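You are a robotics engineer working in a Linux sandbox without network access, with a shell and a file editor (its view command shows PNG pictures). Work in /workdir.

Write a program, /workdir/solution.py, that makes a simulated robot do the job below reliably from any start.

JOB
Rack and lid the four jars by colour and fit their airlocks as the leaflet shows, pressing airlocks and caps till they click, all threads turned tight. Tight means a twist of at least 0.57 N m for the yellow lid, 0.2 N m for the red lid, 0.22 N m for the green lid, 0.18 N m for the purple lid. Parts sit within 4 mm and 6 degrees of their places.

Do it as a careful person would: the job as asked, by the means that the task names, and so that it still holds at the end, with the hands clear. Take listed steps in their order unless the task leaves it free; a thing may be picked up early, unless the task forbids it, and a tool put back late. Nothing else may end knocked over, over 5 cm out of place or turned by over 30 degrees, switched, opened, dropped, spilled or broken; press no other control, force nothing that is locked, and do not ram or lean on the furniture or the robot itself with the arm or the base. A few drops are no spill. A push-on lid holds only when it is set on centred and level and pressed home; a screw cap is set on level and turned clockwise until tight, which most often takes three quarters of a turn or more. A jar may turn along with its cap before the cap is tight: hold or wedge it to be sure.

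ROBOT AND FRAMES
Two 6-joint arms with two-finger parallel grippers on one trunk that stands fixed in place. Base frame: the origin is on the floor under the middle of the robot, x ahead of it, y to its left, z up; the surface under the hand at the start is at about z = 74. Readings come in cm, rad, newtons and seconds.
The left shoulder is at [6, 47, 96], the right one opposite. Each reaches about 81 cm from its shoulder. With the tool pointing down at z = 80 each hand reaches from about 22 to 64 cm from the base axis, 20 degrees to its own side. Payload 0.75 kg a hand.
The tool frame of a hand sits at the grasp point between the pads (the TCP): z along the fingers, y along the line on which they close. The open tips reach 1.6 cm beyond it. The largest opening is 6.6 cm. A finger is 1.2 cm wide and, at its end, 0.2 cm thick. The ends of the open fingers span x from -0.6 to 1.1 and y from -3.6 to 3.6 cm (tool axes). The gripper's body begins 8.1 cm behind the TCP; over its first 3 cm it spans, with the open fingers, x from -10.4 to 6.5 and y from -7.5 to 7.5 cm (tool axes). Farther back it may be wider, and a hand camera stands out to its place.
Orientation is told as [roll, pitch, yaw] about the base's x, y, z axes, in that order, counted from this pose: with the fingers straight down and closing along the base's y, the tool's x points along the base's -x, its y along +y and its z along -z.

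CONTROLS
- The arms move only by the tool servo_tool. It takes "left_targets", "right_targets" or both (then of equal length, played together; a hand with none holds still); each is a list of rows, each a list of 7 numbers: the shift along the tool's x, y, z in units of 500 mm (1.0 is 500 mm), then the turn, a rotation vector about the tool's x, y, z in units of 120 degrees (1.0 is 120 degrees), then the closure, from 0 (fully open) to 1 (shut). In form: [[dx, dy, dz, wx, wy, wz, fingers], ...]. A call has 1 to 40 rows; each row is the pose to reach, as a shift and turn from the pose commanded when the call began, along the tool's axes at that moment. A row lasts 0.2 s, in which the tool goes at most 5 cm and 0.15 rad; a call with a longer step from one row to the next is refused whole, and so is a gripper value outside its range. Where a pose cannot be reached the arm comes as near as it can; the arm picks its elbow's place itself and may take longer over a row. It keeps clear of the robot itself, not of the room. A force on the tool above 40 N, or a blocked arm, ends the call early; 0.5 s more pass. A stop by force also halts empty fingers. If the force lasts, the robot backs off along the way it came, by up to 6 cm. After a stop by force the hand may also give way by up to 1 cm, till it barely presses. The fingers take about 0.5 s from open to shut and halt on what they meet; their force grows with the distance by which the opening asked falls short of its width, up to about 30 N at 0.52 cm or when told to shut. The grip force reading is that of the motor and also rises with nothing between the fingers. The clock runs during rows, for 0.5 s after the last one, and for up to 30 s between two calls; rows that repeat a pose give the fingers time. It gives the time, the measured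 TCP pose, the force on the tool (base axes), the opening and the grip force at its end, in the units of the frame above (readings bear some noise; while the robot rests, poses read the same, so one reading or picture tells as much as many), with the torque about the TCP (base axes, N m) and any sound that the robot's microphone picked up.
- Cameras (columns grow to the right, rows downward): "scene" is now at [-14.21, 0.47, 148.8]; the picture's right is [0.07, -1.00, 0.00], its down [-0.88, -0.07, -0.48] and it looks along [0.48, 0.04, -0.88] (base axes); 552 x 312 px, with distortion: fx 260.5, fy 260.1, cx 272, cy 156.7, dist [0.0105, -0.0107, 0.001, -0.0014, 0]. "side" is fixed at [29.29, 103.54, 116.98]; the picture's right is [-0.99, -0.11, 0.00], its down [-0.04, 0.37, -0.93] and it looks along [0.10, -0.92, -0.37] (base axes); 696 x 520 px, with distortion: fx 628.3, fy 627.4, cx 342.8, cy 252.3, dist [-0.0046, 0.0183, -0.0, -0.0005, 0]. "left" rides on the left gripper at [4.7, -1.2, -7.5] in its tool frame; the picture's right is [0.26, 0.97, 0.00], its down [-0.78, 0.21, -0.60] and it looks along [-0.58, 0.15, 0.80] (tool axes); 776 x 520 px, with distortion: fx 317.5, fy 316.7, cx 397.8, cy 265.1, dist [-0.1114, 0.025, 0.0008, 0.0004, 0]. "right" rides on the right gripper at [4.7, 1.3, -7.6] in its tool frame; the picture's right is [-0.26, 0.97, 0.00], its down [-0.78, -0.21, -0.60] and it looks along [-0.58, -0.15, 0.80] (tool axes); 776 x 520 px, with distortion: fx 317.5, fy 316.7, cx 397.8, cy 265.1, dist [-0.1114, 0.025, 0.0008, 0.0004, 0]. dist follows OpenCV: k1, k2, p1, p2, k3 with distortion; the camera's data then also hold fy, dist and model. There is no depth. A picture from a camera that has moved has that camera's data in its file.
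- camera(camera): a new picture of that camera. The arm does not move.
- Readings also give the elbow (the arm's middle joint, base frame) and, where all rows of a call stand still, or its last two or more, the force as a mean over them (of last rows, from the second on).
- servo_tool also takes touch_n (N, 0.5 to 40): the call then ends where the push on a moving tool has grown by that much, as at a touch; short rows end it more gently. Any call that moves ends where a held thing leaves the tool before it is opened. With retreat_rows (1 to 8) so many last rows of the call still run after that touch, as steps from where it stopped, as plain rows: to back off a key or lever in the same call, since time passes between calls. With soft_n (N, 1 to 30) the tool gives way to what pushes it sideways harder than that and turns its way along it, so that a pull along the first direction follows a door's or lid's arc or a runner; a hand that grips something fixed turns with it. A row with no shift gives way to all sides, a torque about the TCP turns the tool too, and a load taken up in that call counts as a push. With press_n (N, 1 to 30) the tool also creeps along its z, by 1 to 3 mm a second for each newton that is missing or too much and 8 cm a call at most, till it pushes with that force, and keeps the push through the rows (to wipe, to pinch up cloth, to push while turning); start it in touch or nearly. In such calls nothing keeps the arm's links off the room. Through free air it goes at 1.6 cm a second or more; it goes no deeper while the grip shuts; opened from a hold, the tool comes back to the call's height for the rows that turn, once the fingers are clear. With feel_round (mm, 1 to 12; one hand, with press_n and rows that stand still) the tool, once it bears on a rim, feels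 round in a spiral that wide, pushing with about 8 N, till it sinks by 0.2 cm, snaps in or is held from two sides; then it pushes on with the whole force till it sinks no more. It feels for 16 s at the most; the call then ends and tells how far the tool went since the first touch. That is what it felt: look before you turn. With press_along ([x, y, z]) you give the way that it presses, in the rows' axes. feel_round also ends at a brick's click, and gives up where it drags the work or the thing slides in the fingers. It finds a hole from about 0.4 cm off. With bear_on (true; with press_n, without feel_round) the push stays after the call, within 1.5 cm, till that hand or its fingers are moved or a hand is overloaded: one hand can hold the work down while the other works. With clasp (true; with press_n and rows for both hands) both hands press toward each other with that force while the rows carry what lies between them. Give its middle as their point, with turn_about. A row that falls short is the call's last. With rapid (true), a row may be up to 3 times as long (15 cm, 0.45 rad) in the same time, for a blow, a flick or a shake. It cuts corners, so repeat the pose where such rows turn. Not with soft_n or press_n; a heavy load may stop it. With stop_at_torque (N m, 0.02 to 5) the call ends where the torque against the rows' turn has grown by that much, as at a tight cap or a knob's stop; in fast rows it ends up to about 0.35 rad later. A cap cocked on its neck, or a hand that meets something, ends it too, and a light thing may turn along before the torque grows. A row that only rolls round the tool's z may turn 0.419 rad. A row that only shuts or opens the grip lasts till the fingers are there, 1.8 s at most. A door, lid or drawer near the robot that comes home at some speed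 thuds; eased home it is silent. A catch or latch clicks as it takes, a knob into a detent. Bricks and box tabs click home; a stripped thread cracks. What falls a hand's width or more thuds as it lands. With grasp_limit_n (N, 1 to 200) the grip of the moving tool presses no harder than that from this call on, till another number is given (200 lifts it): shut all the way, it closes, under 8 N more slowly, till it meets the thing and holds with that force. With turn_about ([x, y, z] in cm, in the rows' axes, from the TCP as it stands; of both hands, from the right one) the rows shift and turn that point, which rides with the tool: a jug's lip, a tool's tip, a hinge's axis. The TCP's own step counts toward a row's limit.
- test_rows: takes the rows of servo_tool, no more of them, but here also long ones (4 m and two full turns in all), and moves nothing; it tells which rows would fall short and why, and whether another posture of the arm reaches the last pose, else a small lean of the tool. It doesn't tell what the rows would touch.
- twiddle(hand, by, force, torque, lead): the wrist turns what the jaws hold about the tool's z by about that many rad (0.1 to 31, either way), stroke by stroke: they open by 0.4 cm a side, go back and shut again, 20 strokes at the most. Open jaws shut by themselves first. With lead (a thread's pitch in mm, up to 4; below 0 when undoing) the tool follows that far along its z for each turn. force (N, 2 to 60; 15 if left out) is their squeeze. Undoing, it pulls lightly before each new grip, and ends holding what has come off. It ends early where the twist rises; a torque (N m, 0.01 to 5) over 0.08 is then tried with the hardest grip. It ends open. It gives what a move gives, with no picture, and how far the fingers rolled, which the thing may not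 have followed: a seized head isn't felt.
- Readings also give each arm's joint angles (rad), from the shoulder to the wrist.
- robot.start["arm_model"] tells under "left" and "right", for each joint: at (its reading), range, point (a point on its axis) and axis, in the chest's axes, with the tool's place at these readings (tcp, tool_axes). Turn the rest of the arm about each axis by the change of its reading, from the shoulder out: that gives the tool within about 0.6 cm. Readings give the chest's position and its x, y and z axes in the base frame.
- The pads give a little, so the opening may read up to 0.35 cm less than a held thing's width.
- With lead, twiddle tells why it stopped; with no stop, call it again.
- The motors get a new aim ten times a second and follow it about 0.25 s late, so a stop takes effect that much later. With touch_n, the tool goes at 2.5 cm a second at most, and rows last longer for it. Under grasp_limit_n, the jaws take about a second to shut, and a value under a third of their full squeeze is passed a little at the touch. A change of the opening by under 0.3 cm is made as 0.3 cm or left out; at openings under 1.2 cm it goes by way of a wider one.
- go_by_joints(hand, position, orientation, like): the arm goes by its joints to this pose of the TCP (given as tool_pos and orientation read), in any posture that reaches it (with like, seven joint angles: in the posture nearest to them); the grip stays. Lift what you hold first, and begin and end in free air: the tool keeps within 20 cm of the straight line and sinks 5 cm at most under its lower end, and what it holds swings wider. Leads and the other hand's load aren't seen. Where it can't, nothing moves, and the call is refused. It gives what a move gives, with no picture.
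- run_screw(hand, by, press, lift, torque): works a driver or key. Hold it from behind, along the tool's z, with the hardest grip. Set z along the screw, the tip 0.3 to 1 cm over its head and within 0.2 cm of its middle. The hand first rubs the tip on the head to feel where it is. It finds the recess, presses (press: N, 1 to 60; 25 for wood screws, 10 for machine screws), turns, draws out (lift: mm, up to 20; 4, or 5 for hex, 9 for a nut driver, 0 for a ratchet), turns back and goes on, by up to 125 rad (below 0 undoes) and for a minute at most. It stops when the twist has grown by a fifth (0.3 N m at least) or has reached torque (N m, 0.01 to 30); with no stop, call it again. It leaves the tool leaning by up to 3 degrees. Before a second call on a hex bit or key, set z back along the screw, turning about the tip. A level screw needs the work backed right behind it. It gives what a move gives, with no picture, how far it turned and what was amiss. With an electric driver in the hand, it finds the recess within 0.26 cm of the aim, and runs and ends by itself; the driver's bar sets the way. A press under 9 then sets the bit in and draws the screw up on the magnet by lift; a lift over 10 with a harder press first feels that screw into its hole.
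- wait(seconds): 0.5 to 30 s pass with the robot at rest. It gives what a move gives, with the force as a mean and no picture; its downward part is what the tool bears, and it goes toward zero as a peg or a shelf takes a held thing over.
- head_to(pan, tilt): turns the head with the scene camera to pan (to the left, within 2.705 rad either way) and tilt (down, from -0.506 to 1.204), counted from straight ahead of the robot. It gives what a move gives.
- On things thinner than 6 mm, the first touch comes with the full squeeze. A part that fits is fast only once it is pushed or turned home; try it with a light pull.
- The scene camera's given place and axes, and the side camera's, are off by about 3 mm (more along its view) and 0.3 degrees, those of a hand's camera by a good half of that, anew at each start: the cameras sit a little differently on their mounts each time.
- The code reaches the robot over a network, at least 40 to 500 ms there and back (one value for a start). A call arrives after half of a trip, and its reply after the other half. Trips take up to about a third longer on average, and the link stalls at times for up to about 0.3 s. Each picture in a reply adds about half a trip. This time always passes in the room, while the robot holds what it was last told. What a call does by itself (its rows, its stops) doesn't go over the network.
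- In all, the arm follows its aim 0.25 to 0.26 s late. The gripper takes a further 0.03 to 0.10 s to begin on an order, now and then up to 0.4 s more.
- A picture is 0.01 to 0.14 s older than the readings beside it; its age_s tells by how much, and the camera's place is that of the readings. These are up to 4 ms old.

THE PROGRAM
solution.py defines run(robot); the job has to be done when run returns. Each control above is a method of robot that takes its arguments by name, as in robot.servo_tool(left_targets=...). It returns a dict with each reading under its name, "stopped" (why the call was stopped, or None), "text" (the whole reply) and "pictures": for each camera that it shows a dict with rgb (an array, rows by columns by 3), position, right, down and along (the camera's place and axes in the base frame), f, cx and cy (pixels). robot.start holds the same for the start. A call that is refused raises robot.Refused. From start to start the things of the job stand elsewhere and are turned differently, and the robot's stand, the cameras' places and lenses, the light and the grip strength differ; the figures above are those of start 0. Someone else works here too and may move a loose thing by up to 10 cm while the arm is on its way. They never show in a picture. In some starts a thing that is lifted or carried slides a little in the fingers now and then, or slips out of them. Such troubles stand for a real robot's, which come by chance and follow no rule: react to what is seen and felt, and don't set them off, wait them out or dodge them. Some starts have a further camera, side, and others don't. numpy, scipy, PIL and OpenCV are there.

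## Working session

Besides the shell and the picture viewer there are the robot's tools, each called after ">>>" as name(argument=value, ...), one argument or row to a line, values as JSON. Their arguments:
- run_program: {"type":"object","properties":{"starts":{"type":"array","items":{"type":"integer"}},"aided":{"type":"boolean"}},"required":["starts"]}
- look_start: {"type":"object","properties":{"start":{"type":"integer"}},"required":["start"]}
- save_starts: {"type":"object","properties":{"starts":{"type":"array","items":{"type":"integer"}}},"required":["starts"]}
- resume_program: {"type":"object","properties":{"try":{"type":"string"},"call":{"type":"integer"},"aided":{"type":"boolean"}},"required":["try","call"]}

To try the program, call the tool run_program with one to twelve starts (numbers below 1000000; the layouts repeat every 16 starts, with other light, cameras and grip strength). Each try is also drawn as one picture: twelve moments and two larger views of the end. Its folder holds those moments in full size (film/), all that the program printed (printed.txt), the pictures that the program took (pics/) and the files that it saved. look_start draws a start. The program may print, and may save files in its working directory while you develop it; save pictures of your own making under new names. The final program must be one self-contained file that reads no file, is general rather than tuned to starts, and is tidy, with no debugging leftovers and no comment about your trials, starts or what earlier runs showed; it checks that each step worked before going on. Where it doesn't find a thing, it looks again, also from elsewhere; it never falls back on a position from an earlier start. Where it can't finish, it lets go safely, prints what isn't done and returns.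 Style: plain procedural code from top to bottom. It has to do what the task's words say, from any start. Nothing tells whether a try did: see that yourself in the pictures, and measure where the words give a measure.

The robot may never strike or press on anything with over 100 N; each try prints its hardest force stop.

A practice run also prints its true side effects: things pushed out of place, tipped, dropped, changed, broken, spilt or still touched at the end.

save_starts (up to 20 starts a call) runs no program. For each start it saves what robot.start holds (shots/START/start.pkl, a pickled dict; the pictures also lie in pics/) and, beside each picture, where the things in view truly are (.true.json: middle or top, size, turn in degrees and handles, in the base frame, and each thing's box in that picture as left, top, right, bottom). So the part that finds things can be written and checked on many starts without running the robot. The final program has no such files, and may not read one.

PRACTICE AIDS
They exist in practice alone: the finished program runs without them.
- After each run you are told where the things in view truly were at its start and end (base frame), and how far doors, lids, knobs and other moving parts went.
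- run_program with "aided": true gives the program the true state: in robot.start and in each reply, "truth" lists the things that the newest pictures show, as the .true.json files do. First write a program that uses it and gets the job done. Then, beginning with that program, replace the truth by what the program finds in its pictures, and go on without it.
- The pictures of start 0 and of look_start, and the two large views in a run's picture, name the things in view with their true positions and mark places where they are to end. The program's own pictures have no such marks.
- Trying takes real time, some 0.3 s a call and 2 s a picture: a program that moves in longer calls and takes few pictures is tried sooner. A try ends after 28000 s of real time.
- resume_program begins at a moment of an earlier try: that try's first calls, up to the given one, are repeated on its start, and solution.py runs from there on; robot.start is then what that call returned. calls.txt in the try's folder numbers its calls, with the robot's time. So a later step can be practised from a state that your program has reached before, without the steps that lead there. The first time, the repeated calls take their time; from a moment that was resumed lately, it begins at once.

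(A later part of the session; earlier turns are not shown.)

```bash
cd /workdir && ls && ls src ex runs && cat exp.sh && cat runs/005_start0/printed.txt | head -150
```

```text
boxpose.py
dev.py
ex
exp.sh
kin0.py
lst.py
mont.py
pics
runs
shots
solution.py
src
start0
t1.py
t2.py
t3.py
t4.py
t5.py
t6.py
t7.py
t8.py
t9.py
v
ex:
e1.py

runs:
002_start0
003_start0
004_start0
004_start7
004_start9
005_start0

src:
a_basics.py
b_shapes.py
c_vision.py
d_world.py
f_motion.py
k.py
x_dev.py
#!/bin/bash
cat /workdir/src/[a-j]_*.py /workdir/src/x_dev.py $1 > /workdir/solution.py
left [ 0.4  -0.28 -0.01 -1.49 -0.47 -0.06] [-0.28  0.25  0.02 -0.    0.    0.  ] [ 0.01 -0.03 -0.26 -0.   -0.    0.  ]
right [-0.77 -0.18 -0.08  3.79 -0.    0.96] [-0.06 -0.37  0.15  0.    0.   -0.  ] [-0.03 -0.1  -0.12  0.    0.    0.  ]
miss [ 0.04 -0.04  0.02 -0.1  -0.03 -0.08]
miss [ 0.01  0.01 -0.19 -0.1   0.25  0.15]
miss [-0.12  0.05 -0.19  0.13  0.55  0.31]
miss [ 0.11 -0.01 -0.19  0.02 -0.09  0.04]
miss [ 0.05  0.02 -0.15  0.02  0.14  0.03]
20 at [48.57 37.16 86.14] F [3.3, 0.2, 6.1] T [0.01, 0.33, 0.04] w 6.59 0.0 None [] ([48.4, 37.2, 80.5], -90.0, 0)
21 grip [48.57 37.3  86.06] F [-3.0, 2.0, 6.6] T [0.07, -0.18, -0.07] w 4.35 30.0 None [] ([48.4, 37.2, 80.5], -90.0, 0)
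22 lift [48.16 37.3  91.41] F [0.4, 0.0, -10.5] T [-0.02, -0.34, -0.04] w 4.35 30.3 None [] ([47.9, 37.2, 85.9], -90.0, 1)
[47.96 37.15 85.89] [ 0. -0.  1.]
28 over [41.13 26.82 89.23] F [2.0, -1.9, 2.2] T [-0.16, -0.34, 0.03] w 4.35 29.7 None [] ([40.9, 26.7, 83.7], -90.0, 1)
[40.93 26.64 83.1 ] [40.95 26.68 83.69]
30 in [41.1  26.89 86.08] F [-4.2, 2.9, -2.1] T [-0.15, -0.35, -0.02] w 4.35 29.9 stopped in row 10 (left hand): the force on the tool changed by as much as was asked; the commanded pose now lies on the row's line, as far along as the tool got ["stopped in row 10 (left hand): the force on the tool changed by as much as was asked; the commanded pose now lies on the row's line, as far along as the tool got"] ([40.9, 26.8, 80.5], -90.0, 1)
31 wait [41.01 26.89 86.09] F [-0.5, -0.6, 0.3] T [-0.07, -0.19, -0.05] w 4.34 29.6 None [] ([40.8, 26.8, 80.5], -90.0, 1)
32 zero [41.02 26.89 86.09] F [-0.7, -1.6, 0.7] T [-0.06, -0.18, -0.05] w 4.34 29.9 None [] ([40.8, 26.8, 80.5], -90.0, 1)
33 press [41.11 26.88 86.09] F [-1.1, -1.6, 5.8] T [-0.11, -0.21, -0.02] w 4.34 29.9 None [] ([40.9, 26.8, 80.5], -90.0, 1)
35 twist [41.01 26.89 86.07] F [-1.9, -1.6, 4.8] T [0.12, 0.02, 0.1] w 4.34 30.4 None [] ([40.8, 26.8, 80.5], -112.0, 1)
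36 twist [41.03 26.86 86.1 ] F [-11.3, 5.1, 2.0] T [-0.35, -0.14, 0.18] w 4.34 29.5 None [] ([40.9, 26.8, 80.5], -135.0, 1)
37 twist [41.08 26.86 86.07] F [-2.4, 1.0, 2.8] T [-0.22, -0.14, 0.16] w 4.34 29.8 None [] ([41.0, 26.9, 80.5], -158.0, 1)
38 open [41.1  26.87 86.09] F [-1.8, 1.8, 0.7] T [-0.07, 0.04, 0.01] w 6.59 0.1 None [] ([40.9, 26.8, 80.5], -158.0, 0)
39 up [41.01 26.89 91.24] F [0.9, 0.2, -9.6] T [-0.28, -0.24, 0.06] w 6.59 0.2 None [] ([41.4, 13.2, 75.8], -86.0, 0)
[40.66 26.83 80.68]
50 at [30.93 45.11 76.94] F [3.9, 0.3, 8.1] T [0.01, 0.37, 0.14] w 6.59 0.0 None [] ([30.8, 45.0, 75.9], -90.0, 0)
51 grip [30.9  45.11 76.89] F [3.3, -0.3, 7.7] T [0.03, 0.43, 0.0] w 5.1 29.9 None [] ([30.8, 45.0, 76.0], -90.0, 0)
52 lift [30.89 45.12 91.8 ] F [1.9, 1.8, -10.1] T [-0.03, -0.35, 0.0] w 5.1 30.3 None [] ([30.9, 45.0, 90.9], -90.0, 0)
[[-0.01  0.01 -1.  ]
 [ 0.13 -0.09  0.92]]
60 over [40.7  26.93 88.27] F [8.2, -5.5, -5.2] T [0.05, -0.15, -0.12] w 5.1 29.7 None [] ([40.7, 26.8, 87.3], -89.0, 1)
63 press [41.   26.77 87.94] F [6.8, -4.0, 13.5] T [0.48, 0.66, 0.01] w 5.1 29.9 None [] ([41.0, 26.6, 87.0], -89.0, 1)
66 twist -1.10 [40.87 26.68 88.1 ] F [0.7, -2.6, 11.0] T [0.16, 0.1, 0.19] w 5.1 29.4 None [] ([40.8, 26.6, 87.1], -117.0, 1)
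      [([41.3, 27.0, 80.7], -156.0), ([41.4, 13.2, 75.8], -86.0)]
67 twist -0.61 [40.91 26.88 88.27] F [-2.2, 1.3, 5.5] T [0.05, -0.13, 0.15] w 5.1 29.9 None [] ([40.9, 26.8, 87.3], -146.0, 1)
      [([41.7, 27.1, 80.8], -160.0), ([41.4, 13.2, 75.8], -86.0)]
68 twist -0.10 [40.96 26.9  88.36] F [-6.4, 4.3, 4.9] T [-0.01, -0.07, 0.0] w 5.1 30.0 None [] ([41.0, 26.9, 87.4], -175.0, 1)
      [([41.9, 26.9, 80.9], -165.0), ([41.4, 13.2, 75.8], -86.0)]
69 twist 0.40 [41.16 26.78 88.31] F [-1.8, 0.7, 9.4] T [0.04, -0.27, 0.01] w 5.1 30.2 None [] ([41.2, 26.8, 87.3], 156.0, 2)
      [([41.9, 26.5, 80.9], -168.0), ([41.4, 13.2, 75.8], -86.0)]
70 twist 0.89 [41.15 26.64 88.14] F [3.0, -2.6, 10.4] T [-0.04, 0.36, 0.03] w 5.1 30.5 None [] ([41.2, 26.6, 87.2], 128.0, 2)
      [([41.4, 26.4, 80.8], -169.0), ([41.4, 13.2, 75.8], -86.0)]
71 twist 1.39 [41.02 26.74 87.72] F [1.4, -1.7, 6.1] T [0.06, 0.29, 0.07] w 5.1 29.3 None [] ([41.1, 26.7, 86.7], 99.0, 1)
      [([40.9, 26.8, 80.6], -169.0), ([41.4, 13.2, 75.8], -86.0)]
72 twist 1.90 [41.03 26.7  87.15] F [3.1, -3.4, 14.8] T [0.44, 0.83, 0.13] w 5.1 29.5 None [] ([41.1, 26.6, 86.2], 71.0, 1)
      [([41.2, 26.6, 80.5], -173.0), ([41.5, 13.2, 75.8], -86.0)]
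75 open [41.05 26.73 87.16] F [-1.7, 1.7, -0.7] T [-0.08, 0.05, 0.01] w 6.59 0.2 None [] ([41.3, 26.4, 86.2], 69.0, 1)
76 up [40.97 26.8  93.65] F [-0.7, -0.3, -8.9] T [-0.09, -0.3, -0.03] w 6.59 0.1 None [] ([41.1, 26.5, 86.2], 69.0, 0)
Traceback (most recent call last):
  File "solution.py", line 857, in run
    experiment(logged(robot))
    ~~~~~~~~~~^^^^^^^^^^^^^^^
  File "solution.py", line 908, in experiment
    jgo({h: down(p + 12 * UP, 30, 0)}); go_straight(h, down(p + 0 * UP, 30)); say("in hole", h, N)
    ~~~^^^^^^^^^^^^^^^^^^^^^^^^^^^^^^^
  File "solution.py", line 849, in jgo
    return follow({h: joint_path(h, true_angles(h), goal_angles(h, g)) for h, g in goals.items()}, 2)
                      ~~~~~~~~~~^^^^^^^^^^^^^^^^^^^^^^^^^^^^^^^^^^^^^^
  File "solution.py", line 811, in joint_path
    count = int(6 * max(norm(steps[:, :3]).max() / (0.2 * speed), norm(steps[:, 3:]).max() / 0.11)) + 1
            ~~~^^^^^^^^^^^^^^^^^^^^^^^^^^^^^^^^^^^^^^^^^^^^^^^^^^^^^^^^^^^^^^^^^^^^^^^^^^^^^^^^^^^^
ValueError: cannot convert float NaN to integer
```

```bash
cd /workdir && cat src/a_basics.py src/b_shapes.py
```

```text
"""Racks four jars by colour, screws their lids on and fits airlocks, floats and dust caps.

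Lengths are in cm, angles in rad. A pose is a 4 x 4 matrix in the base frame.
"""
import cv2
import numpy as np

UP = np.array([0.0, 0.0, 1.0])
DEG = np.pi / 180
HANDS = ("left", "right")
OTHER = {"left": "right", "right": "left"}
COLOURS = ("yellow", "red", "green", "purple")
TABLE_Z = 74.0


# ---------------------------------------------------------------- geometry

def unit(v):
    v = np.asarray(v, float)
    return v / (np.linalg.norm(v, axis=-1, keepdims=True) + 1e-12)


def norm(v):
    return np.linalg.norm(v, axis=-1)


def turn(vector):
    return cv2.Rodrigues(np.asarray(vector, float))[0]


def turn_vector(rotation):
    sine = np.array([rotation[2, 1] - rotation[1, 2], rotation[0, 2] - rotation[2, 0],
                     rotation[1, 0] - rotation[0, 1]]) / 2
    cosine = (np.trace(rotation) - 1) / 2
    if cosine < -0.99:
        return cv2.Rodrigues(np.ascontiguousarray(rotation))[0].ravel()
    return unit(sine) * np.arctan2(norm(sine), cosine)


def angle_between(a, b):
    return np.arctan2(norm(np.cross(a, b)), np.dot(a, b))


def turn_onto(a, b):
    """The shortest rotation that takes direction a to direction b."""
    axis = np.cross(a, b)
    if norm(axis) < 1e-6:
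        axis = np.cross(a, [0.6, 0.8, 0.01])
    return turn(unit(axis) * angle_between(a, b))


def pose(position, rotation=None):
    result = np.eye(4)
    result[:3, 3] = position
    if rotation is not None:
        result[:3, :3] = rotation
    return result


def inverse(frame):
    return pose(-frame[:3, :3].T @ frame[:3, 3], frame[:3, :3].T)


def to_outer(frame, points):
    return np.asarray(points) @ frame[:3, :3].T + frame[:3, 3]


def to_inner(frame, points):
    return (np.asarray(points) - frame[:3, 3]) @ frame[:3, :3]


def shifted(frame, shift):
    return pose(frame[:3, 3] + shift, frame[:3, :3])


def nudged(frame, step):
    """The frame after a shift step[:3] and a turn step[3:] about its own origin."""
    return pose(frame[:3, 3] + step[:3], turn(step[3:]) @ frame[:3, :3])


def step_between(a, b):
    return np.r_[b[:3, 3] - a[:3, 3], turn_vector(b[:3, :3] @ a[:3, :3].T)]


def turned_about(frame, point, vector):
    rotation = turn(vector)
    return pose(point + rotation @ (frame[:3, 3] - point), rotation @ frame[:3, :3])


def ramp(value, low, high):
    return np.clip((value - low) / (high - low), 0, 1)


# ---------------------------------------------------------------- the arms' kinematics

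TOOL_DOWN = np.diag([-1.0, 1.0, -1.0])
SHOULDER = {"left": np.array([6.0, 47.0, 96.0]), "right": np.array([6.0, -47.0, 96.0])}
JOINT_SIGN = {"left": np.array([-1, 1, 1, -1, 1, -1]), "right": np.ones(6)}
JOINT_AXIS = (2, 1, 1, 2, 1, 2)
LINKS = np.array([[0, 0, 0], [5.95, 0, 30], [0, 0, 20], [0, 0, 10], [0, 0, 10.48], [0, 0, 9.5]])
JOINT_LOW = np.array([-3.054, -1.815, 0.035, -3.054, -1.833, -3.054])
JOINT_HIGH = np.array([3.054, 1.222, 3.107, 3.054, 2.199, 3.054])


def arm_chain(hand, angles):
    """The tool's pose, and a point on and the direction of each joint's axis."""
    point, rotation, points, axes = SHOULDER[hand], np.eye(3), [], []
    for angle, axis, link in zip(angles, JOINT_AXIS, LINKS):
        points.append(point)
        axes.append(rotation[:, axis])
        rotation = rotation @ turn(np.eye(3)[axis] * angle)
        point = point + rotation @ link
    return pose(point, rotation), np.array(points), np.array(axes)


def tool_at(hand, angles):
    return arm_chain(hand, angles)[0]


def jacobian(hand, angles):
    tool, points, axes = arm_chain(hand, angles)
    return np.r_[np.cross(axes, tool[:3, 3] - points).T, axes.T]


def angles_for(hand, tools):
    """Joint angles (elbow up, wrist bent down) for one or many tool poses; nan where out of reach."""
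    upper, fore, bend = np.hypot(5.95, 30), 30.0, np.arctan2(5.95, 30)
    wrist = tools[..., :3, 3] - 19.98 * tools[..., :3, 2] - SHOULDER[hand]
    cosine = (norm(wrist) ** 2 - upper ** 2 - fore ** 2) / (2 * upper * fore)
    elbow = np.arccos(np.where(abs(cosine) <= 1, cosine, np.nan))
    waist = np.arctan2(wrist[..., 1], wrist[..., 0])
    lift = (np.arctan2(norm(wrist[..., :2]), wrist[..., 2])
            - np.arctan2(fore * np.sin(elbow), upper + fore * cosine))
    pitch = lift + elbow
    out = np.stack([np.cos(waist), np.sin(waist), 0 * waist], -1)
    forearm = np.stack([out * np.cos(pitch)[..., None] - UP * np.sin(pitch)[..., None], np.cross(UP, out),
                        out * np.sin(pitch)[..., None] + UP * np.cos(pitch)[..., None]], -2)
    m = forearm @ tools[..., :3, :3]
    return np.stack([waist, lift - bend, elbow + bend, np.arctan2(m[..., 1, 2], m[..., 0, 2]),
                     np.arccos(np.clip(m[..., 2, 2], -1, 1)), np.arctan2(m[..., 2, 1], -m[..., 2, 0])], -1)


def read_pose(reading, hand):
    roll, pitch, yaw = reading[hand + "_orientation"]
    rotation = turn([0, 0, yaw]) @ turn([0, pitch, 0]) @ turn([roll, 0, 0]) @ TOOL_DOWN
    return pose(reading[hand + "_tool_pos"], rotation)


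def read_angles(reading, hand):
    return np.array(reading[hand + "_joint angles"])[[0, 1, 3, 4, 5, 6]] * JOINT_SIGN[hand]


# ---------------------------------------------------------------- what the things look like
# A shape has its origin in its middle and its z along its axis. An edge point is a row of
# position, tangent, the normals of the two faces that meet there, the direction out of the
# marked region, the cue when it is an outline, the cue when both faces show, and its own number.

CUES = ("none", "own", "crease", "darker", "brighter", "line", "pale line", "greyer", "hole", "top") + COLOURS
CUE = {name: number for number, name in enumerate(CUES)}
SOCKET_X = dict(zip(COLOURS, (-13.5, -4.5, 4.5, 13.5)))
SOCKET_Y = 0.6


def edge_rows(points, tangents, face_a, face_b, outward, outline, inner):
    columns = np.broadcast_arrays(points, tangents, face_a, face_b, outward)
    return np.hstack([*columns, np.tile([CUE[outline], CUE[inner]], (len(points), 1))])


def ring(radius, z, face_a, face_b, outward, outline, inner, count=36, x=0.0, y=0.0):
    """A circular edge; faces and outward are given as (radial, axial)."""
    angle = np.arange(count) * 2 * np.pi / count
    radial = np.c_[np.cos(angle), np.sin(angle), 0 * angle]
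    a, b, out = (radial * v[0] + UP * v[1] for v in (face_a, face_b, outward))
    return edge_rows(radial * radius + [x, y, z], np.cross(UP, radial), a, b, out, outline, inner)


def straight(start, end, face_a, face_b, outward, outline, inner, spacing):
    count = max(2, int(norm(end - start) / spacing))
    points = start + np.outer((np.arange(count) + 1) / (count + 1), end - start)
    return edge_rows(points, unit(end - start), face_a, face_b, outward, outline, inner)


def rectangle_sides(middle, half_x, half_y):
    for out in np.array([[1.0, 0, 0], [0, 1, 0], [-1, 0, 0], [0, -1, 0]]):
        centre, along = middle + out * [half_x, half_y, 0], np.cross(UP, out) * [half_x, half_y, 0]
        yield centre - along, centre + along, out


def wooden_top(middle, half_x, half_y):
    return [straight(a, b, UP, out, out - UP, "darker", "brighter", 1.2)
            for a, b, out in rectangle_sides(np.array(middle), half_x, half_y)]


def drum_edges(radius, low, high):
    return [ring(radius, high - 0.05, (0, 1), (1, 0), (1, -1), "own", "crease"),
            ring(radius, low, (0, -1), (1, 0), (1, 1), "own", "none")]


def rack_edges():
    edges = wooden_top([0, 0, 1.8], 18, 5)
    for colour, x in SOCKET_X.items():
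        edges.append(ring(2.95, 1.8, (0, 1), (0, 1), (1, 0), "none", "darker", 24, x, SOCKET_Y))
        edges += [straight(a, b, UP, UP, out, "none", colour, 0.7)
                  for a, b, out in rectangle_sides(np.array([x, -3.82, 1.82]), 2.6, 0.87)]
    return edges


def shape(edges, flanks=(), drums=(), boxes=()):
    """flanks: (radius, z, radius, z, cue); drums: (radius, low, high); boxes: (middle, half sizes)."""
    rows = np.vstack([np.c_[edge, np.full(len(edge), number)] for number, edge in enumerate(edges)])
    radius = max([drum[0] for drum in drums] + [norm(box[1][:2]) for box in boxes])
    half = max([drum[2] for drum in drums] + [box[1][2] for box in boxes[:1]])
    return {"edges": rows, "flanks": flanks, "drums": drums, "boxes": boxes, "radius": radius, "half": half}


SHAPES = {
    "rack": shape(rack_edges(), boxes=[([0, 0, 0], [18, 5, 1.8])]),
    "board": shape(wooden_top([0, 0, 0.5], 11.6, 12.8), boxes=[([0, 0, 0], [11.6, 12.8, 0.5])]),
    "holder": shape(wooden_top([0, 0, 0.5], 11.6, 12.8), boxes=[([0, 0, 0], [11.6, 12.8, 0.5]), ([0, 9.1, 2], [11, 1.6, 1.5])]),
    "jar": shape([ring(2.81, 1.88, (1, 0), (1, 0), (0, 1), "none", "own", 48),
                  ring(2.81, -0.3, (1, 0), (1, 0), (0, -1), "none", "own", 48),
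                  ring(2.08, 5.48, (0, 0), (0, 0), (1, 0), "none", "line")],
                 flanks=[(2.81, -0.2, 2.81, 1.8, "own")], drums=[(2.8, -5.5, 3.4), (2.3, 3.4, 5.5)]),
    "lid": shape(drum_edges(2.585, -0.95, 0.65)
                 + [ring(1.04, 0.95, (0, 1), (1, 0), (1, 0), "hole", "none", 24),
                    ring(1.04, 0.7, (0, 1), (1, 0), (1, -1), "none", "hole", 24)],
                 flanks=[(2.58, -0.85, 2.58, 0.55, "own")], drums=[(2.6, -0.95, 0.65), (1.0, 0.65, 0.95)]),
    "airlock": shape([ring(1.58, 1.7, (1, 0), (1, 0), (0, 1), "none", "line", 48),
                      ring(1.58, 4.5, (0, 1), (1, 0), (1, -1), "greyer", "none"),
                      ring(1.51, 4.55, (0, 1), (0, 1), (1, 0), "none", "pale line"),
                      ring(0.35, -4.5, (0, -1), (1, 0), (1, 1), "greyer", "none", 12)],
                     flanks=[(1.53, -0.6, 1.53, 4.3, "greyer"), (0.85, -1.9, 1.6, -0.85, "greyer"),
                             (0.35, -4.4, 0.47, -2.0, "greyer")],
                     drums=[(1.6, -0.9, 4.5), (1.0, -1.8, -0.9), (0.4, -4.5, -1.8)]),
    "float": shape(drum_edges(1.06, -1.7, 1.7), flanks=[(1.05, -1.6, 1.05, 1.6, "own")], drums=[(1.1, -1.7, 1.7)]),
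    "cap": shape([ring(1.88, 0.55, (0, 1), (0, 1), (1, 0), "top", "top", 48)], drums=[(1.9, -0.6, 0.6)]),
}
SEE_THROUGH = ("jar", "airlock")

# One finger as two convex pieces: x, distance outward from its tip's inner face, z.
FINGER = (np.array([[0.85, 0, 1.9], [-0.2, 0, 1.8], [0.85, 0.25, 1.9], [-2.1, 0.65, -5.2], [2.0, 0.5, -3.6],
                    [2.0, 2.3, -3.6], [-2.1, 3.0, -5.2]]),
          np.array([[2.0, 0.5, -3.6], [2.0, 2.3, -3.6], [2.65, 0.65, -4.7], [2.65, 3.0, -4.7], [2.6, 3.2, -5.6],
                    [1.9, 3.4, -7.3], [1.9, 0.75, -7.3], [-2.1, 0.65, -5.2], [-2.1, 0.75, -7.3]]))
```

```bash
cd /workdir && cat src/c_vision.py src/d_world.py
```

```text
# ---------------------------------------------------------------- pictures

def make_view(picture):
    """The picture with its lens and with its camera's frame as the robot tells it."""
    left, _, right = np.linalg.svd(np.array([picture["right"], picture["down"], picture["along"]]).T)
    rgb = cv2.GaussianBlur(np.asarray(picture["rgb"], np.float32), (0, 0), 0.7)
    lens = (picture["f"], picture.get("fy", picture["f"]), picture["cx"] - 0.5, picture["cy"] - 0.5,
            *picture.get("dist", np.zeros(5))[:4])
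    return {"rgb": rgb, "lens": lens, "frame": pose(picture["position"], left @ right),
            "hidden": np.zeros(rgb.shape[:2], np.uint8)}


def project(view, points):
    """Pixels of points; points behind the camera fall far outside the picture."""
    fx, fy, cx, cy, k1, k2, p1, p2 = view["lens"]
    inner = to_inner(view["frame"], points)
    depth = np.maximum(inner[..., 2], 0.25 * norm(inner[..., :2]) + 1e-6)
    x, y = inner[..., 0] / depth, inner[..., 1] / depth
    r2 = x * x + y * y
    gain = 1 + k1 * r2 + k2 * r2 * r2
    return np.stack([fx * (x * gain + 2 * p1 * x * y + p2 * (r2 + 2 * x * x)) + cx,
                     fy * (y * gain + 2 * p2 * x * y + p1 * (r2 + 2 * y * y)) + cy], -1)


def sight_lines(view, pixels):
    fx, fy, cx, cy = view["lens"][:4]
    flat = cv2.undistortPoints(np.asarray(pixels, float).reshape(-1, 1, 2),
                               np.array([[fx, 0, cx], [0, fy, cy], [0, 0, 1]]), np.array(view["lens"][4:]))
    lines = unit(np.c_[flat.reshape(-1, 2), np.ones(len(flat))]) @ view["frame"][:3, :3].T
    return lines.reshape(np.shape(pixels)[:-1] + (3,))


def point_at_height(view, pixels, z):
    lines, eye = sight_lines(view, pixels), view["frame"][:3, 3]
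    return eye + lines * ((z - eye[2]) / np.minimum(lines[..., 2:], -1e-3))


def in_sight(view, pixels, border=3):
    height, width = view["hidden"].shape
    x, y = np.rint(np.clip(pixels, -1, 9999)).astype(int).T
    inside = (x >= border) & (x < width - border) & (y >= border) & (y < height - border)
    return (inside & (view["hidden"][np.clip(y, 0, height - 1), np.clip(x, 0, width - 1)] == 0)).T


def sample(image, pixels):
    flat = np.asarray(pixels, np.float32).reshape(len(pixels), -1, 2)
    values = cv2.remap(image, flat[..., 0], flat[..., 1], cv2.INTER_LINEAR, borderMode=cv2.BORDER_REPLICATE)
    return values.reshape(np.shape(pixels)[:-1] + image.shape[2:])


def hide_fingers(view, tool, opening):
    blend = np.linspace(0, 1, 5)[:, None, None, None]
    for side in (-1, 1):
        for piece in FINGER:
            corners = (piece + [0, opening / 2, 0]) * [1, side, 1]
            points = (corners[:, None] * blend + corners[None] * (1 - blend)).reshape(-1, 3)
            pixels = np.clip(project(view, to_outer(tool, points)), -3000, 3000)
            cv2.fillConvexPoly(view["hidden"], cv2.convexHull(pixels.astype(np.int32)), 1)
    near = cv2.dilate(view["hidden"], np.ones((25, 25), np.uint8)) > 0
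    core = cv2.erode(view["hidden"], np.ones((13, 13), np.uint8)) > 0
    black = (view["rgb"].max(2) < 75) & (np.ptp(view["rgb"], axis=2) < 28)
    view["hidden"] = cv2.dilate((core | (near & black)).astype(np.uint8), np.ones((7, 7), np.uint8))


def chroma(rgb):
    logs = np.log(rgb + 8)
    return logs[..., 0] - logs[..., 1], logs[..., 2] - logs[..., 1]


def likeness(rgb, colour):
    """How well pixels match a part's colour, from 0 to 1."""
    red, blue = chroma(rgb)
    if colour == "yellow":
        return ramp(-red - blue, 0.28, 0.44) * ramp(red, -0.05, 0.03)
    if colour == "red":
        return ramp(red + blue, 0.1, 0.3) * ramp(-blue, -0.15, -0.05) * ramp(red, 0.2, 0.35)
    if colour == "green":
        return ramp(-red, 0.03, 0.15) * ramp(-blue, 0.08, 0.2)
    if colour == "purple":
        return ramp(red, 0.03, 0.13) * ramp(blue, 0.05, 0.2)
    if colour == "blue":
        return ramp(blue - red, 0.15, 0.35) * ramp(-red, 0.0, 0.1) * ramp(blue, -0.02, 0.06)
    grey = ramp(-np.hypot(red - 0.03, blue + 0.05), -0.3, -0.16)
    return grey * (ramp(rgb[..., 1], 60, 110) if colour == "white" else ramp(rgb[..., 1], 45, 70))


# ---------------------------------------------------------------- matching shapes to edges

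def outline_of(kind, frame, eye):
    """The edge points that face the eye: position, tangent, outward direction, cue, edge number."""
    rows, eye = SHAPES[kind]["edges"], to_inner(frame, eye)
    toward = unit(eye - rows[:, :3])
    a, b = ((rows[:, i:i + 3] * toward).sum(1) + (norm(rows[:, i:i + 3]) == 0) for i in (6, 9))
    is_outline = (np.maximum(a, b) > 0.03) & (np.minimum(a, b) < 0.03)
    cue = np.where(is_outline, rows[:, 15], np.where(np.minimum(a, b) > 0.15, rows[:, 16], 0))
    outward = np.where(is_outline[:, None], rows[:, 6:9] + rows[:, 9:12], rows[:, 12:15])
    found = [np.c_[rows[:, :6], outward, cue, rows[:, 17]][cue > 0]]
    for number, (r0, z0, r1, z1, flank_cue) in enumerate(SHAPES[kind]["flanks"]):
        cosine = (r0 + (r1 - r0) * (eye[2] - z0) / (z1 - z0)) / (norm(eye[:2]) + 1e-9)
        if abs(cosine) < 0.8:
            for side in (-1, 1):
                angle = np.arctan2(eye[1], eye[0]) + side * np.arccos(cosine)
                radial = np.array([np.cos(angle), np.sin(angle), 0])
                line = straight(radial * r0 + UP * z0, radial * r1 + UP * z1, UP, UP, radial, flank_cue, "none", 0.33)
                found.append(np.c_[line[:, :6], line[:, 12:16], np.full(len(line), 100 + number)])
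    found, rotation = np.vstack(found), frame[:3, :3].T
    return np.c_[to_outer(frame, found[:, :3]), found[:, 3:6] @ rotation, found[:, 6:9] @ rotation, found[:, 9:]]


def slab_span(start, way, low, high):
    way = np.where(abs(way) < 1e-9, 1e-9, way)
    a, b = (low - start) / way, (high - start) / way
    return np.minimum(a, b), np.maximum(a, b)


def blocks_sight(kind, frame, points, eye, grow):
    """Which of the points the thing hides from the eye."""
    start = to_inner(frame, points)
    way = to_inner(frame, eye) - start
    blocked = np.zeros(len(points), bool)
    for middle, half in SHAPES[kind]["boxes"]:
        enter, leave = slab_span(start - middle, way, -np.array(half) - grow, np.array(half) + grow)
        blocked |= np.maximum(enter.max(1), 0) < np.minimum(leave.min(1), 1)
    for radius, low, high in SHAPES[kind]["drums"]:
        enter, leave = slab_span(start[:, 2], way[:, 2], low - grow, high + grow)
        length2 = (way[:, :2] ** 2).sum(1) + 1e-9
        nearest = -(start[:, :2] * way[:, :2]).sum(1) / length2
        room = (radius + grow) ** 2 - ((start[:, :2] + nearest[:, None] * way[:, :2]) ** 2).sum(1)
        half = np.sqrt(np.maximum(room, 0) / length2)
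        blocked |= np.maximum(np.maximum(enter, nearest - half), 0) < np.minimum(np.minimum(leave, nearest + half), 1)
    return blocked


def visible_edges(view, thing, scene):
    """The thing's edge points that this picture can show, with their pixels and pixel gradients."""
    eye = view["frame"][:3, 3]
    rows = outline_of(thing["kind"], thing["pose"], eye)
    whole = max(len(rows), 1)
    rows = rows[in_sight(view, project(view, rows[:, :3]))]
    line = thing["pose"][:3, 3] - eye
    reach = np.hypot(SHAPES[thing["kind"]]["radius"], SHAPES[thing["kind"]]["half"])
    for other in scene:
        offset = other["pose"][:3, 3] - eye
        apart = norm(offset - line * np.clip(offset @ line / (line @ line), 0, 1))
        other_reach = np.hypot(SHAPES[other["kind"]]["radius"], SHAPES[other["kind"]]["half"])
        if len(rows) and other["name"] != thing["name"] and apart < reach + other_reach:
            lifted = rows[:, :3] + 0.5 * unit(eye - rows[:, :3])
            grow = -0.2 if SHAPES[other["kind"]]["boxes"] else 0.1
            rows = rows[~blocks_sight(other["kind"], other["pose"], lifted, eye, grow)]
    if len(rows) and thing["kind"] in ("airlock", "holder"):
        rows = rows[~blocks_sight(thing["kind"], thing["pose"], rows[:, :3] + 0.8 * unit(eye - rows[:, :3]), eye, -0.1)]
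    pixels = project(view, rows[:, :3])
    slopes = (project(view, rows[:, None, :3] + 0.01 * np.eye(3)) - pixels[:, None]) / 0.01
    tangent, outward = (np.einsum("nk,nkp->np", rows[:, i:i + 3], slopes) for i in (3, 6))
    normal = unit(tangent[:, ::-1] * [1, -1])
    normal *= np.where((normal * outward).sum(1) < 0, -1, 1)[:, None]
    return {"points": rows[:, :3], "pixels": pixels, "normal": normal, "cue": rows[:, 9].astype(int),
            "number": rows[:, 10].astype(int), "slope": np.einsum("nkp,np->nk", slopes, normal),
            "share": len(rows) / whole}


def cue_response(cue, colour, profile):
    """Along each profile: a strength that peaks on an edge, and how much that edge is of the sought sort."""
    inside, middle, outside = profile[:, :-6], profile[:, 3:-3], profile[:, 6:]
    if cue in ("line", "pale line"):
        weights = [-1 / 3] * 3 if cue == "line" else [0, 0, 1]
        a, m, b = inside @ weights, middle @ weights, outside @ weights
        return 2 * m - a - b, ramp((m - np.maximum(a, b)) / (abs(a + b) / 2 + 10), 0.03, 0.15)
    strength = norm(profile[:, 4:-2] - profile[:, 2:-4])
    inside, outside = profile[:, 1:-5], profile[:, 5:-1]
    sharp = ramp(strength / (middle.mean(-1) + 25), 0.03, 0.16)
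    lighter = np.log((inside.mean(-1) + 8) / (outside.mean(-1) + 8))
    if cue == "darker":
        fitting = ramp(-lighter, 0.02, 0.2)
    elif cue == "brighter":
        fitting = ramp(lighter, 0.02, 0.2)
    elif cue == "greyer":
        fitting = ramp(np.subtract(*chroma(outside)) - np.subtract(*chroma(inside)), 0.03, 0.16)
        fitting *= ramp(inside[..., 1], 40, 60)
    elif cue == "hole":
        fitting = ramp(-lighter, 0.1, 0.4) * likeness(outside, colour)
    elif cue == "top":
        fitting = likeness(inside, colour) * ramp(lighter, 0.0, 0.15)
    elif cue == "crease":
        fitting = likeness(inside, colour) * likeness(outside, colour) * ramp(abs(lighter), 0.04, 0.2)
    else:
        colour = colour if cue == "own" else cue
        fitting = likeness(inside, colour) * (1 - 0.85 * likeness(profile[:, 6:], colour))
    return strength, sharp * fitting


def search_edges(view, edges, colour, reach):
    """Adds to each edge point its likeliest matches along the normal: offsets in pixels, and scores."""
    steps = np.arange(-reach - 4, reach + 5)
    normal = edges["normal"]
    spots = edges["pixels"][:, None] + steps[:, None] * normal[:, None]
    along = (normal[:, ::-1] * [1, -1])[:, None]
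    profile = sum(sample(view["rgb"], spots + k * along) for k in (-1, 0, 1)) / 3
    strength = np.zeros((len(normal), 2 * reach + 3))
    score = np.zeros_like(strength)
    for cue in np.unique(edges["cue"]):
        rows = edges["cue"] == cue
        strength[rows], score[rows] = cue_response(CUES[cue], colour, profile[rows])
    before, here, after = strength[:, :-2], strength[:, 1:-1], strength[:, 2:]
    score = score[:, 1:-1] * (here > before) * (here >= after) * in_sight(view, spots[:, 4:-4], 2)
    offset = steps[4:-4] + np.clip(0.5 * (after - before) / np.maximum(2 * here - before - after, 1e-6), -0.5, 0.5)
    best = np.argsort(0.002 * abs(offset) * (score > 0) - score, axis=1)[:, :3]
    edges["offset"] = np.take_along_axis(offset, best, 1)
    edges["score"] = np.take_along_axis(score, best, 1)
    return edges


def pose_slopes(edges, pivot):
    """Pixels that each edge point moves along its normal for a shift, and a turn about the pivot."""
    return np.c_[edges["slope"], np.cross(edges["points"] - pivot, edges["slope"])]


def agreement(offset, score, moved, width):
    return score * np.exp(-0.5 * ((offset - moved[..., None]) / width) ** 2)


def solve_edges(slopes, offset, score, information, mean, width, noise):
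    """The step that best lays the edge points on their matches, given a Gaussian belief about it.

    Matches are weighed softly within a width that shrinks. Also returns the points' weights and aims.
    """
    step = np.zeros(len(mean))
    for width in np.geomspace(width, max(0.4 * width, 0.9), 5):
        pull = agreement(offset, score, slopes @ step, width)
        total = pull.sum(1)
        aim = (pull * offset).sum(1) / (total + 1e-9)
        weight = total / (total + 0.25) / (noise ** 2 + (width - 0.9) ** 2)
        step = np.linalg.solve(information + slopes.T @ (slopes * weight[:, None]),
                               information @ mean + slopes.T @ (weight * aim))
    return step, weight, aim


# ---------------------------------------------------------------- the belief about arms and things
# One Kalman filter holds the errors of both arms, those of the cameras, and each thing's pose
# relative to what carries it. A twist is a small motion: velocity at the origin, then turn.

OFFSETS, BASE, FLEX, PLAY, MOUNT = slice(0, 6), slice(6, 12), slice(12, 18), slice(18, 24), slice(24, 30)
ARM_SPREAD = np.r_[0.02, 0.015, 0.015, 0.06, 0.045, 0.05, [0.6] * 3, [0.004] * 3,
                   1e-5, 0.002, 0.004, 0.006, 0.015, 1e-5, [0.03] * 3, [0.002] * 3, [0.2, 0.2, 0.3], [0.004] * 3]
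HEAD_SPREAD = np.r_[[0.4] * 3, [0.006] * 3]
SLOTS = {"left": slice(0, 30), "right": slice(30, 60), "scene": slice(60, 66)}
STATE_SIZE = 66 + 6 * 23
LINK_WEIGHTS = np.array([0.0, 9.0, 6.0, 4.0, 0.0, 9.0])

ROBOT = {}
ARM = {}
THINGS = {}
BELIEF = {}


def spread(sideways, vertical, tilt, spin=1e-3):
    return np.array([sideways, sideways, vertical, tilt, tilt, spin])


def begin(robot):
    start = robot.start
    ROBOT.update(robot=robot, reading=start, heard="")
    THINGS.clear()
    BELIEF.update(errors=np.zeros(66), cov=np.diag(np.r_[ARM_SPREAD, ARM_SPREAD, HEAD_SPREAD,
                                                         np.ones(STATE_SIZE - 66)] ** 2))
    for hand in HANDS:
        ARM[hand] = {"mount": inverse(read_pose(start, hand)) @ make_view(start["pictures"][hand])["frame"],
                     "closure": 0.0, "in_step": False}
    take_reading(start)
    for hand in HANDS:
        ARM[hand]["command"] = ARM[hand]["angles"] + LAG_MIDDLE


def take_reading(reading):
    ROBOT["reading"] = reading
    for hand in HANDS:
        ARM[hand].update(angles=read_angles(reading, hand), opening=reading[hand + "_grip_width"])
        match_angles(hand, read_pose(reading, hand))
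    refresh()


def match_angles(hand, told):
    """Trims the joint angles, which are read coarsely, to the tool pose, which is read finely."""
    slopes = jacobian(hand, ARM[hand]["angles"]) * np.c_[[1, 1, 1, 20, 20, 20]]
    miss = step_between(tool_at(hand, ARM[hand]["angles"]), told) * [1, 1, 1, 20, 20, 20]
    ARM[hand]["angles"] = ARM[hand]["angles"] + np.linalg.solve(slopes.T @ slopes + np.eye(6), slopes.T @ miss)


def gravity_load(hand, angles):
    tool, points, axes = arm_chain(hand, angles)
    middles = (points + np.vstack([points[1:], points[5]])) / 2
    return np.array([axes[j] @ np.cross(UP, LINK_WEIGHTS[j:] @ (middles[j:] - points[j])) for j in range(6)]) / 100


def base_error(hand):
    error = BELIEF["errors"][SLOTS[hand]][BASE]
    return shifted(turned_about(np.eye(4), SHOULDER[hand], error[3:]), error[:3])


def joint_error(hand, angles):
    errors = BELIEF["errors"][SLOTS[hand]]
    return errors[OFFSETS] + errors[FLEX] * gravity_load(hand, angles)


def true_angles(hand):
    return ARM[hand]["angles"] + joint_error(hand, ARM[hand]["angles"])


def carrier_pose(name):
    if name is None:
        return np.eye(4)
    return ARM[name]["tool"] if name in HANDS else carrier_pose(THINGS[name]["on"]) @ THINGS[name]["local"]


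def refresh():
    for hand in HANDS:
        ARM[hand]["tool"] = nudged(base_error(hand) @ tool_at(hand, true_angles(hand)),
                                   BELIEF["errors"][SLOTS[hand]][PLAY])
    for thing in THINGS.values():
        thing["pose"] = carrier_pose(thing["name"])


def forget(slots, deviations):
    cov = BELIEF["cov"]
    cov[slots, :] = 0
    cov[:, slots] = 0
    cov[slots, slots] = np.diag(np.square(deviations))


def loosen(thing, deviations):
    BELIEF["cov"][thing["slots"], thing["slots"]] += np.diag(np.square(deviations))


def set_thing(thing, frame, deviations, on=None):
    """Believes anew where a thing is, and what carries it."""
    thing.update(on=on, local=inverse(carrier_pose(on)) @ frame, known=True, misses=0)
    forget(thing["slots"], deviations)
    refresh()


def add_thing(name, kind, colour):
    first = 66 + 6 * len(THINGS)
    THINGS[name] = {"name": name, "kind": kind, "colour": colour, "slots": slice(first, first + 6), "on": None,
                    "local": np.eye(4), "pose": np.eye(4), "known": False, "misses": 0, "match": 0.0, "share": 0.0}
    return THINGS[name]


def known_things():
    return [thing for thing in THINGS.values() if thing["known"]]


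def step_twists(axes, pivot):
    return np.block([[axes, np.cross(pivot, axes.T).T], [np.zeros((3, 3)), axes]])


def carrier_twists(name):
    """How a hand or thing moves for a change of each number in the state."""
    if name is None:
        return np.zeros((6, STATE_SIZE))
    if name not in HANDS:
        thing = THINGS[name]
        twists = carrier_twists(thing["on"])
        twists[:, thing["slots"]] = step_twists(carrier_pose(thing["on"])[:3, :3], thing["pose"][:3, 3])
        return twists
    twists = np.zeros((6, STATE_SIZE))
    _, points, axes = arm_chain(name, true_angles(name))
    own = twists[:, SLOTS[name]]
    own[:, OFFSETS] = np.r_[np.cross(points, axes).T, axes.T]
    own[:, FLEX] = own[:, OFFSETS] * gravity_load(name, ARM[name]["angles"])
    own[:, BASE] = step_twists(np.eye(3), SHOULDER[name])
    own[:, PLAY] = step_twists(np.eye(3), ARM[name]["tool"][:3, 3])
    return twists


def place_camera(view):
    """Puts the view's camera where the belief has it, and returns its twists."""
    camera = view["camera"]
    errors = BELIEF["errors"][SLOTS[camera]]
    if camera == "scene":
        view["frame"] = nudged(view["told"], errors)
        twists = np.zeros((6, STATE_SIZE))
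        twists[:, SLOTS[camera]] = step_twists(np.eye(3), view["frame"][:3, 3])
    else:
        view["frame"] = ARM[camera]["tool"] @ nudged(ARM[camera]["mount"], errors[MOUNT])
        twists = carrier_twists(camera)
        twists[:, SLOTS[camera]][:, MOUNT] = step_twists(ARM[camera]["tool"][:3, :3], view["frame"][:3, 3])
    return twists


def apply_step(step):
    BELIEF["errors"] += step[:66]
    for thing in known_things():
        thing["local"] = nudged(thing["local"], step[thing["slots"]])
    refresh()


def matched_edges(view, thing, reach):
    edges = visible_edges(view, thing, known_things())
    return search_edges(view, edges, thing["colour"], reach) if len(edges["pixels"]) >= 6 else None


def correct_belief(view, things, reaches, keep=True):
    """Fits the whole belief to the edges of these things; with keep its doubt shrinks too."""
    root = np.linalg.cholesky(BELIEF["cov"] + 1e-12 * np.eye(STATE_SIZE))
    total, gained = np.zeros(STATE_SIZE), np.eye(STATE_SIZE)
    for reach in reaches:
        own = place_camera(view)
        found = [(thing, matched_edges(view, thing, reach)) for thing in things]
        found = [(thing, edges) for thing, edges in found if edges]
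        if not found:
            break
        slopes = np.vstack([pose_slopes(edges, 0) @ ((carrier_twists(thing["name"]) - own) @ root)
                            for thing, edges in found])
        offset, score = (np.vstack([edges[key] for _, edges in found]) for key in ("offset", "score"))
        step, weight, _ = solve_edges(slopes, offset, score, np.eye(STATE_SIZE), -total, reach / 2, 1.2)
        gained = np.eye(STATE_SIZE) + slopes.T @ (slopes * weight[:, None])
        total += step
        apply_step(root @ step)
    if keep:
        cov = root @ np.linalg.solve(gained, root.T)
        BELIEF["cov"] = (cov + cov.T) / 2
    place_camera(view)
    return root @ total


def colour_marks():
    marks = []
    for thing in known_things():
        if thing["kind"] == "rack":
            marks += [(to_outer(thing["pose"], [x + side, -3.8, 1.8]), colour)
                      for colour, x in SOCKET_X.items() for side in (-1.6, 1.6)]
        elif thing["kind"] in ("lid", "cap", "float"):
            marks.append((thing["pose"][:3, 3], thing["colour"]))
    return np.array([mark[0] for mark in marks]), np.array([mark[1] for mark in marks])


def align_roughly(view):
    """Finds a hand camera that may be many degrees off, by laying the known patches of colour on the picture."""
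    twists = place_camera(view)
    points, colours = colour_marks()
    maps = {colour: (likeness(view["rgb"], colour) * (view["hidden"] == 0)).astype(np.float32)
            for colour in set(colours)}
    root = np.linalg.cholesky(twists @ BELIEF["cov"] @ twists.T)
    mean, cov, random = np.zeros(6), np.eye(6), np.random.default_rng(0)
    for blur in (9, 6, 4, 4):
        tries = random.multivariate_normal(mean, cov, 2500)
        moves = (tries @ root.T)[:, None]
        pixels = project(view, points - moves[..., :3] - np.cross(moves[..., 3:], points))
        seen = np.zeros(pixels.shape[:2])
        for colour, colour_map in maps.items():
            seen[:, colours == colour] = sample(cv2.GaussianBlur(colour_map, (0, 0), blur), pixels[:, colours == colour])
        worth = np.where(in_sight(view, pixels), np.log(0.05 + seen), -1.0).sum(1) - 0.25 * (tries ** 2).sum(1)
        best = tries[np.argsort(-worth)[:50]]
        mean, cov = best.mean(0), 1.2 * np.cov(best.T)
    apply_step(BELIEF["cov"] @ twists.T @ np.linalg.solve(root.T, mean))
    place_camera(view)


def take_view(camera):
    view = make_view(ROBOT["robot"].camera(camera=camera)["pictures"][camera])
    view.update(camera=camera, told=view["frame"])
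    if camera in HANDS:
        match_angles(camera, view["told"] @ inverse(ARM[camera]["mount"]))
        play = slice(SLOTS[camera].start + PLAY.start, SLOTS[camera].start + PLAY.stop)
        forget(play, ARM_SPREAD[PLAY])
        BELIEF["errors"][play] = 0
        refresh()
    place_camera(view)
    if camera in HANDS:
        hide_fingers(view, ARM[camera]["tool"], ARM[camera]["opening"])
    return view
```

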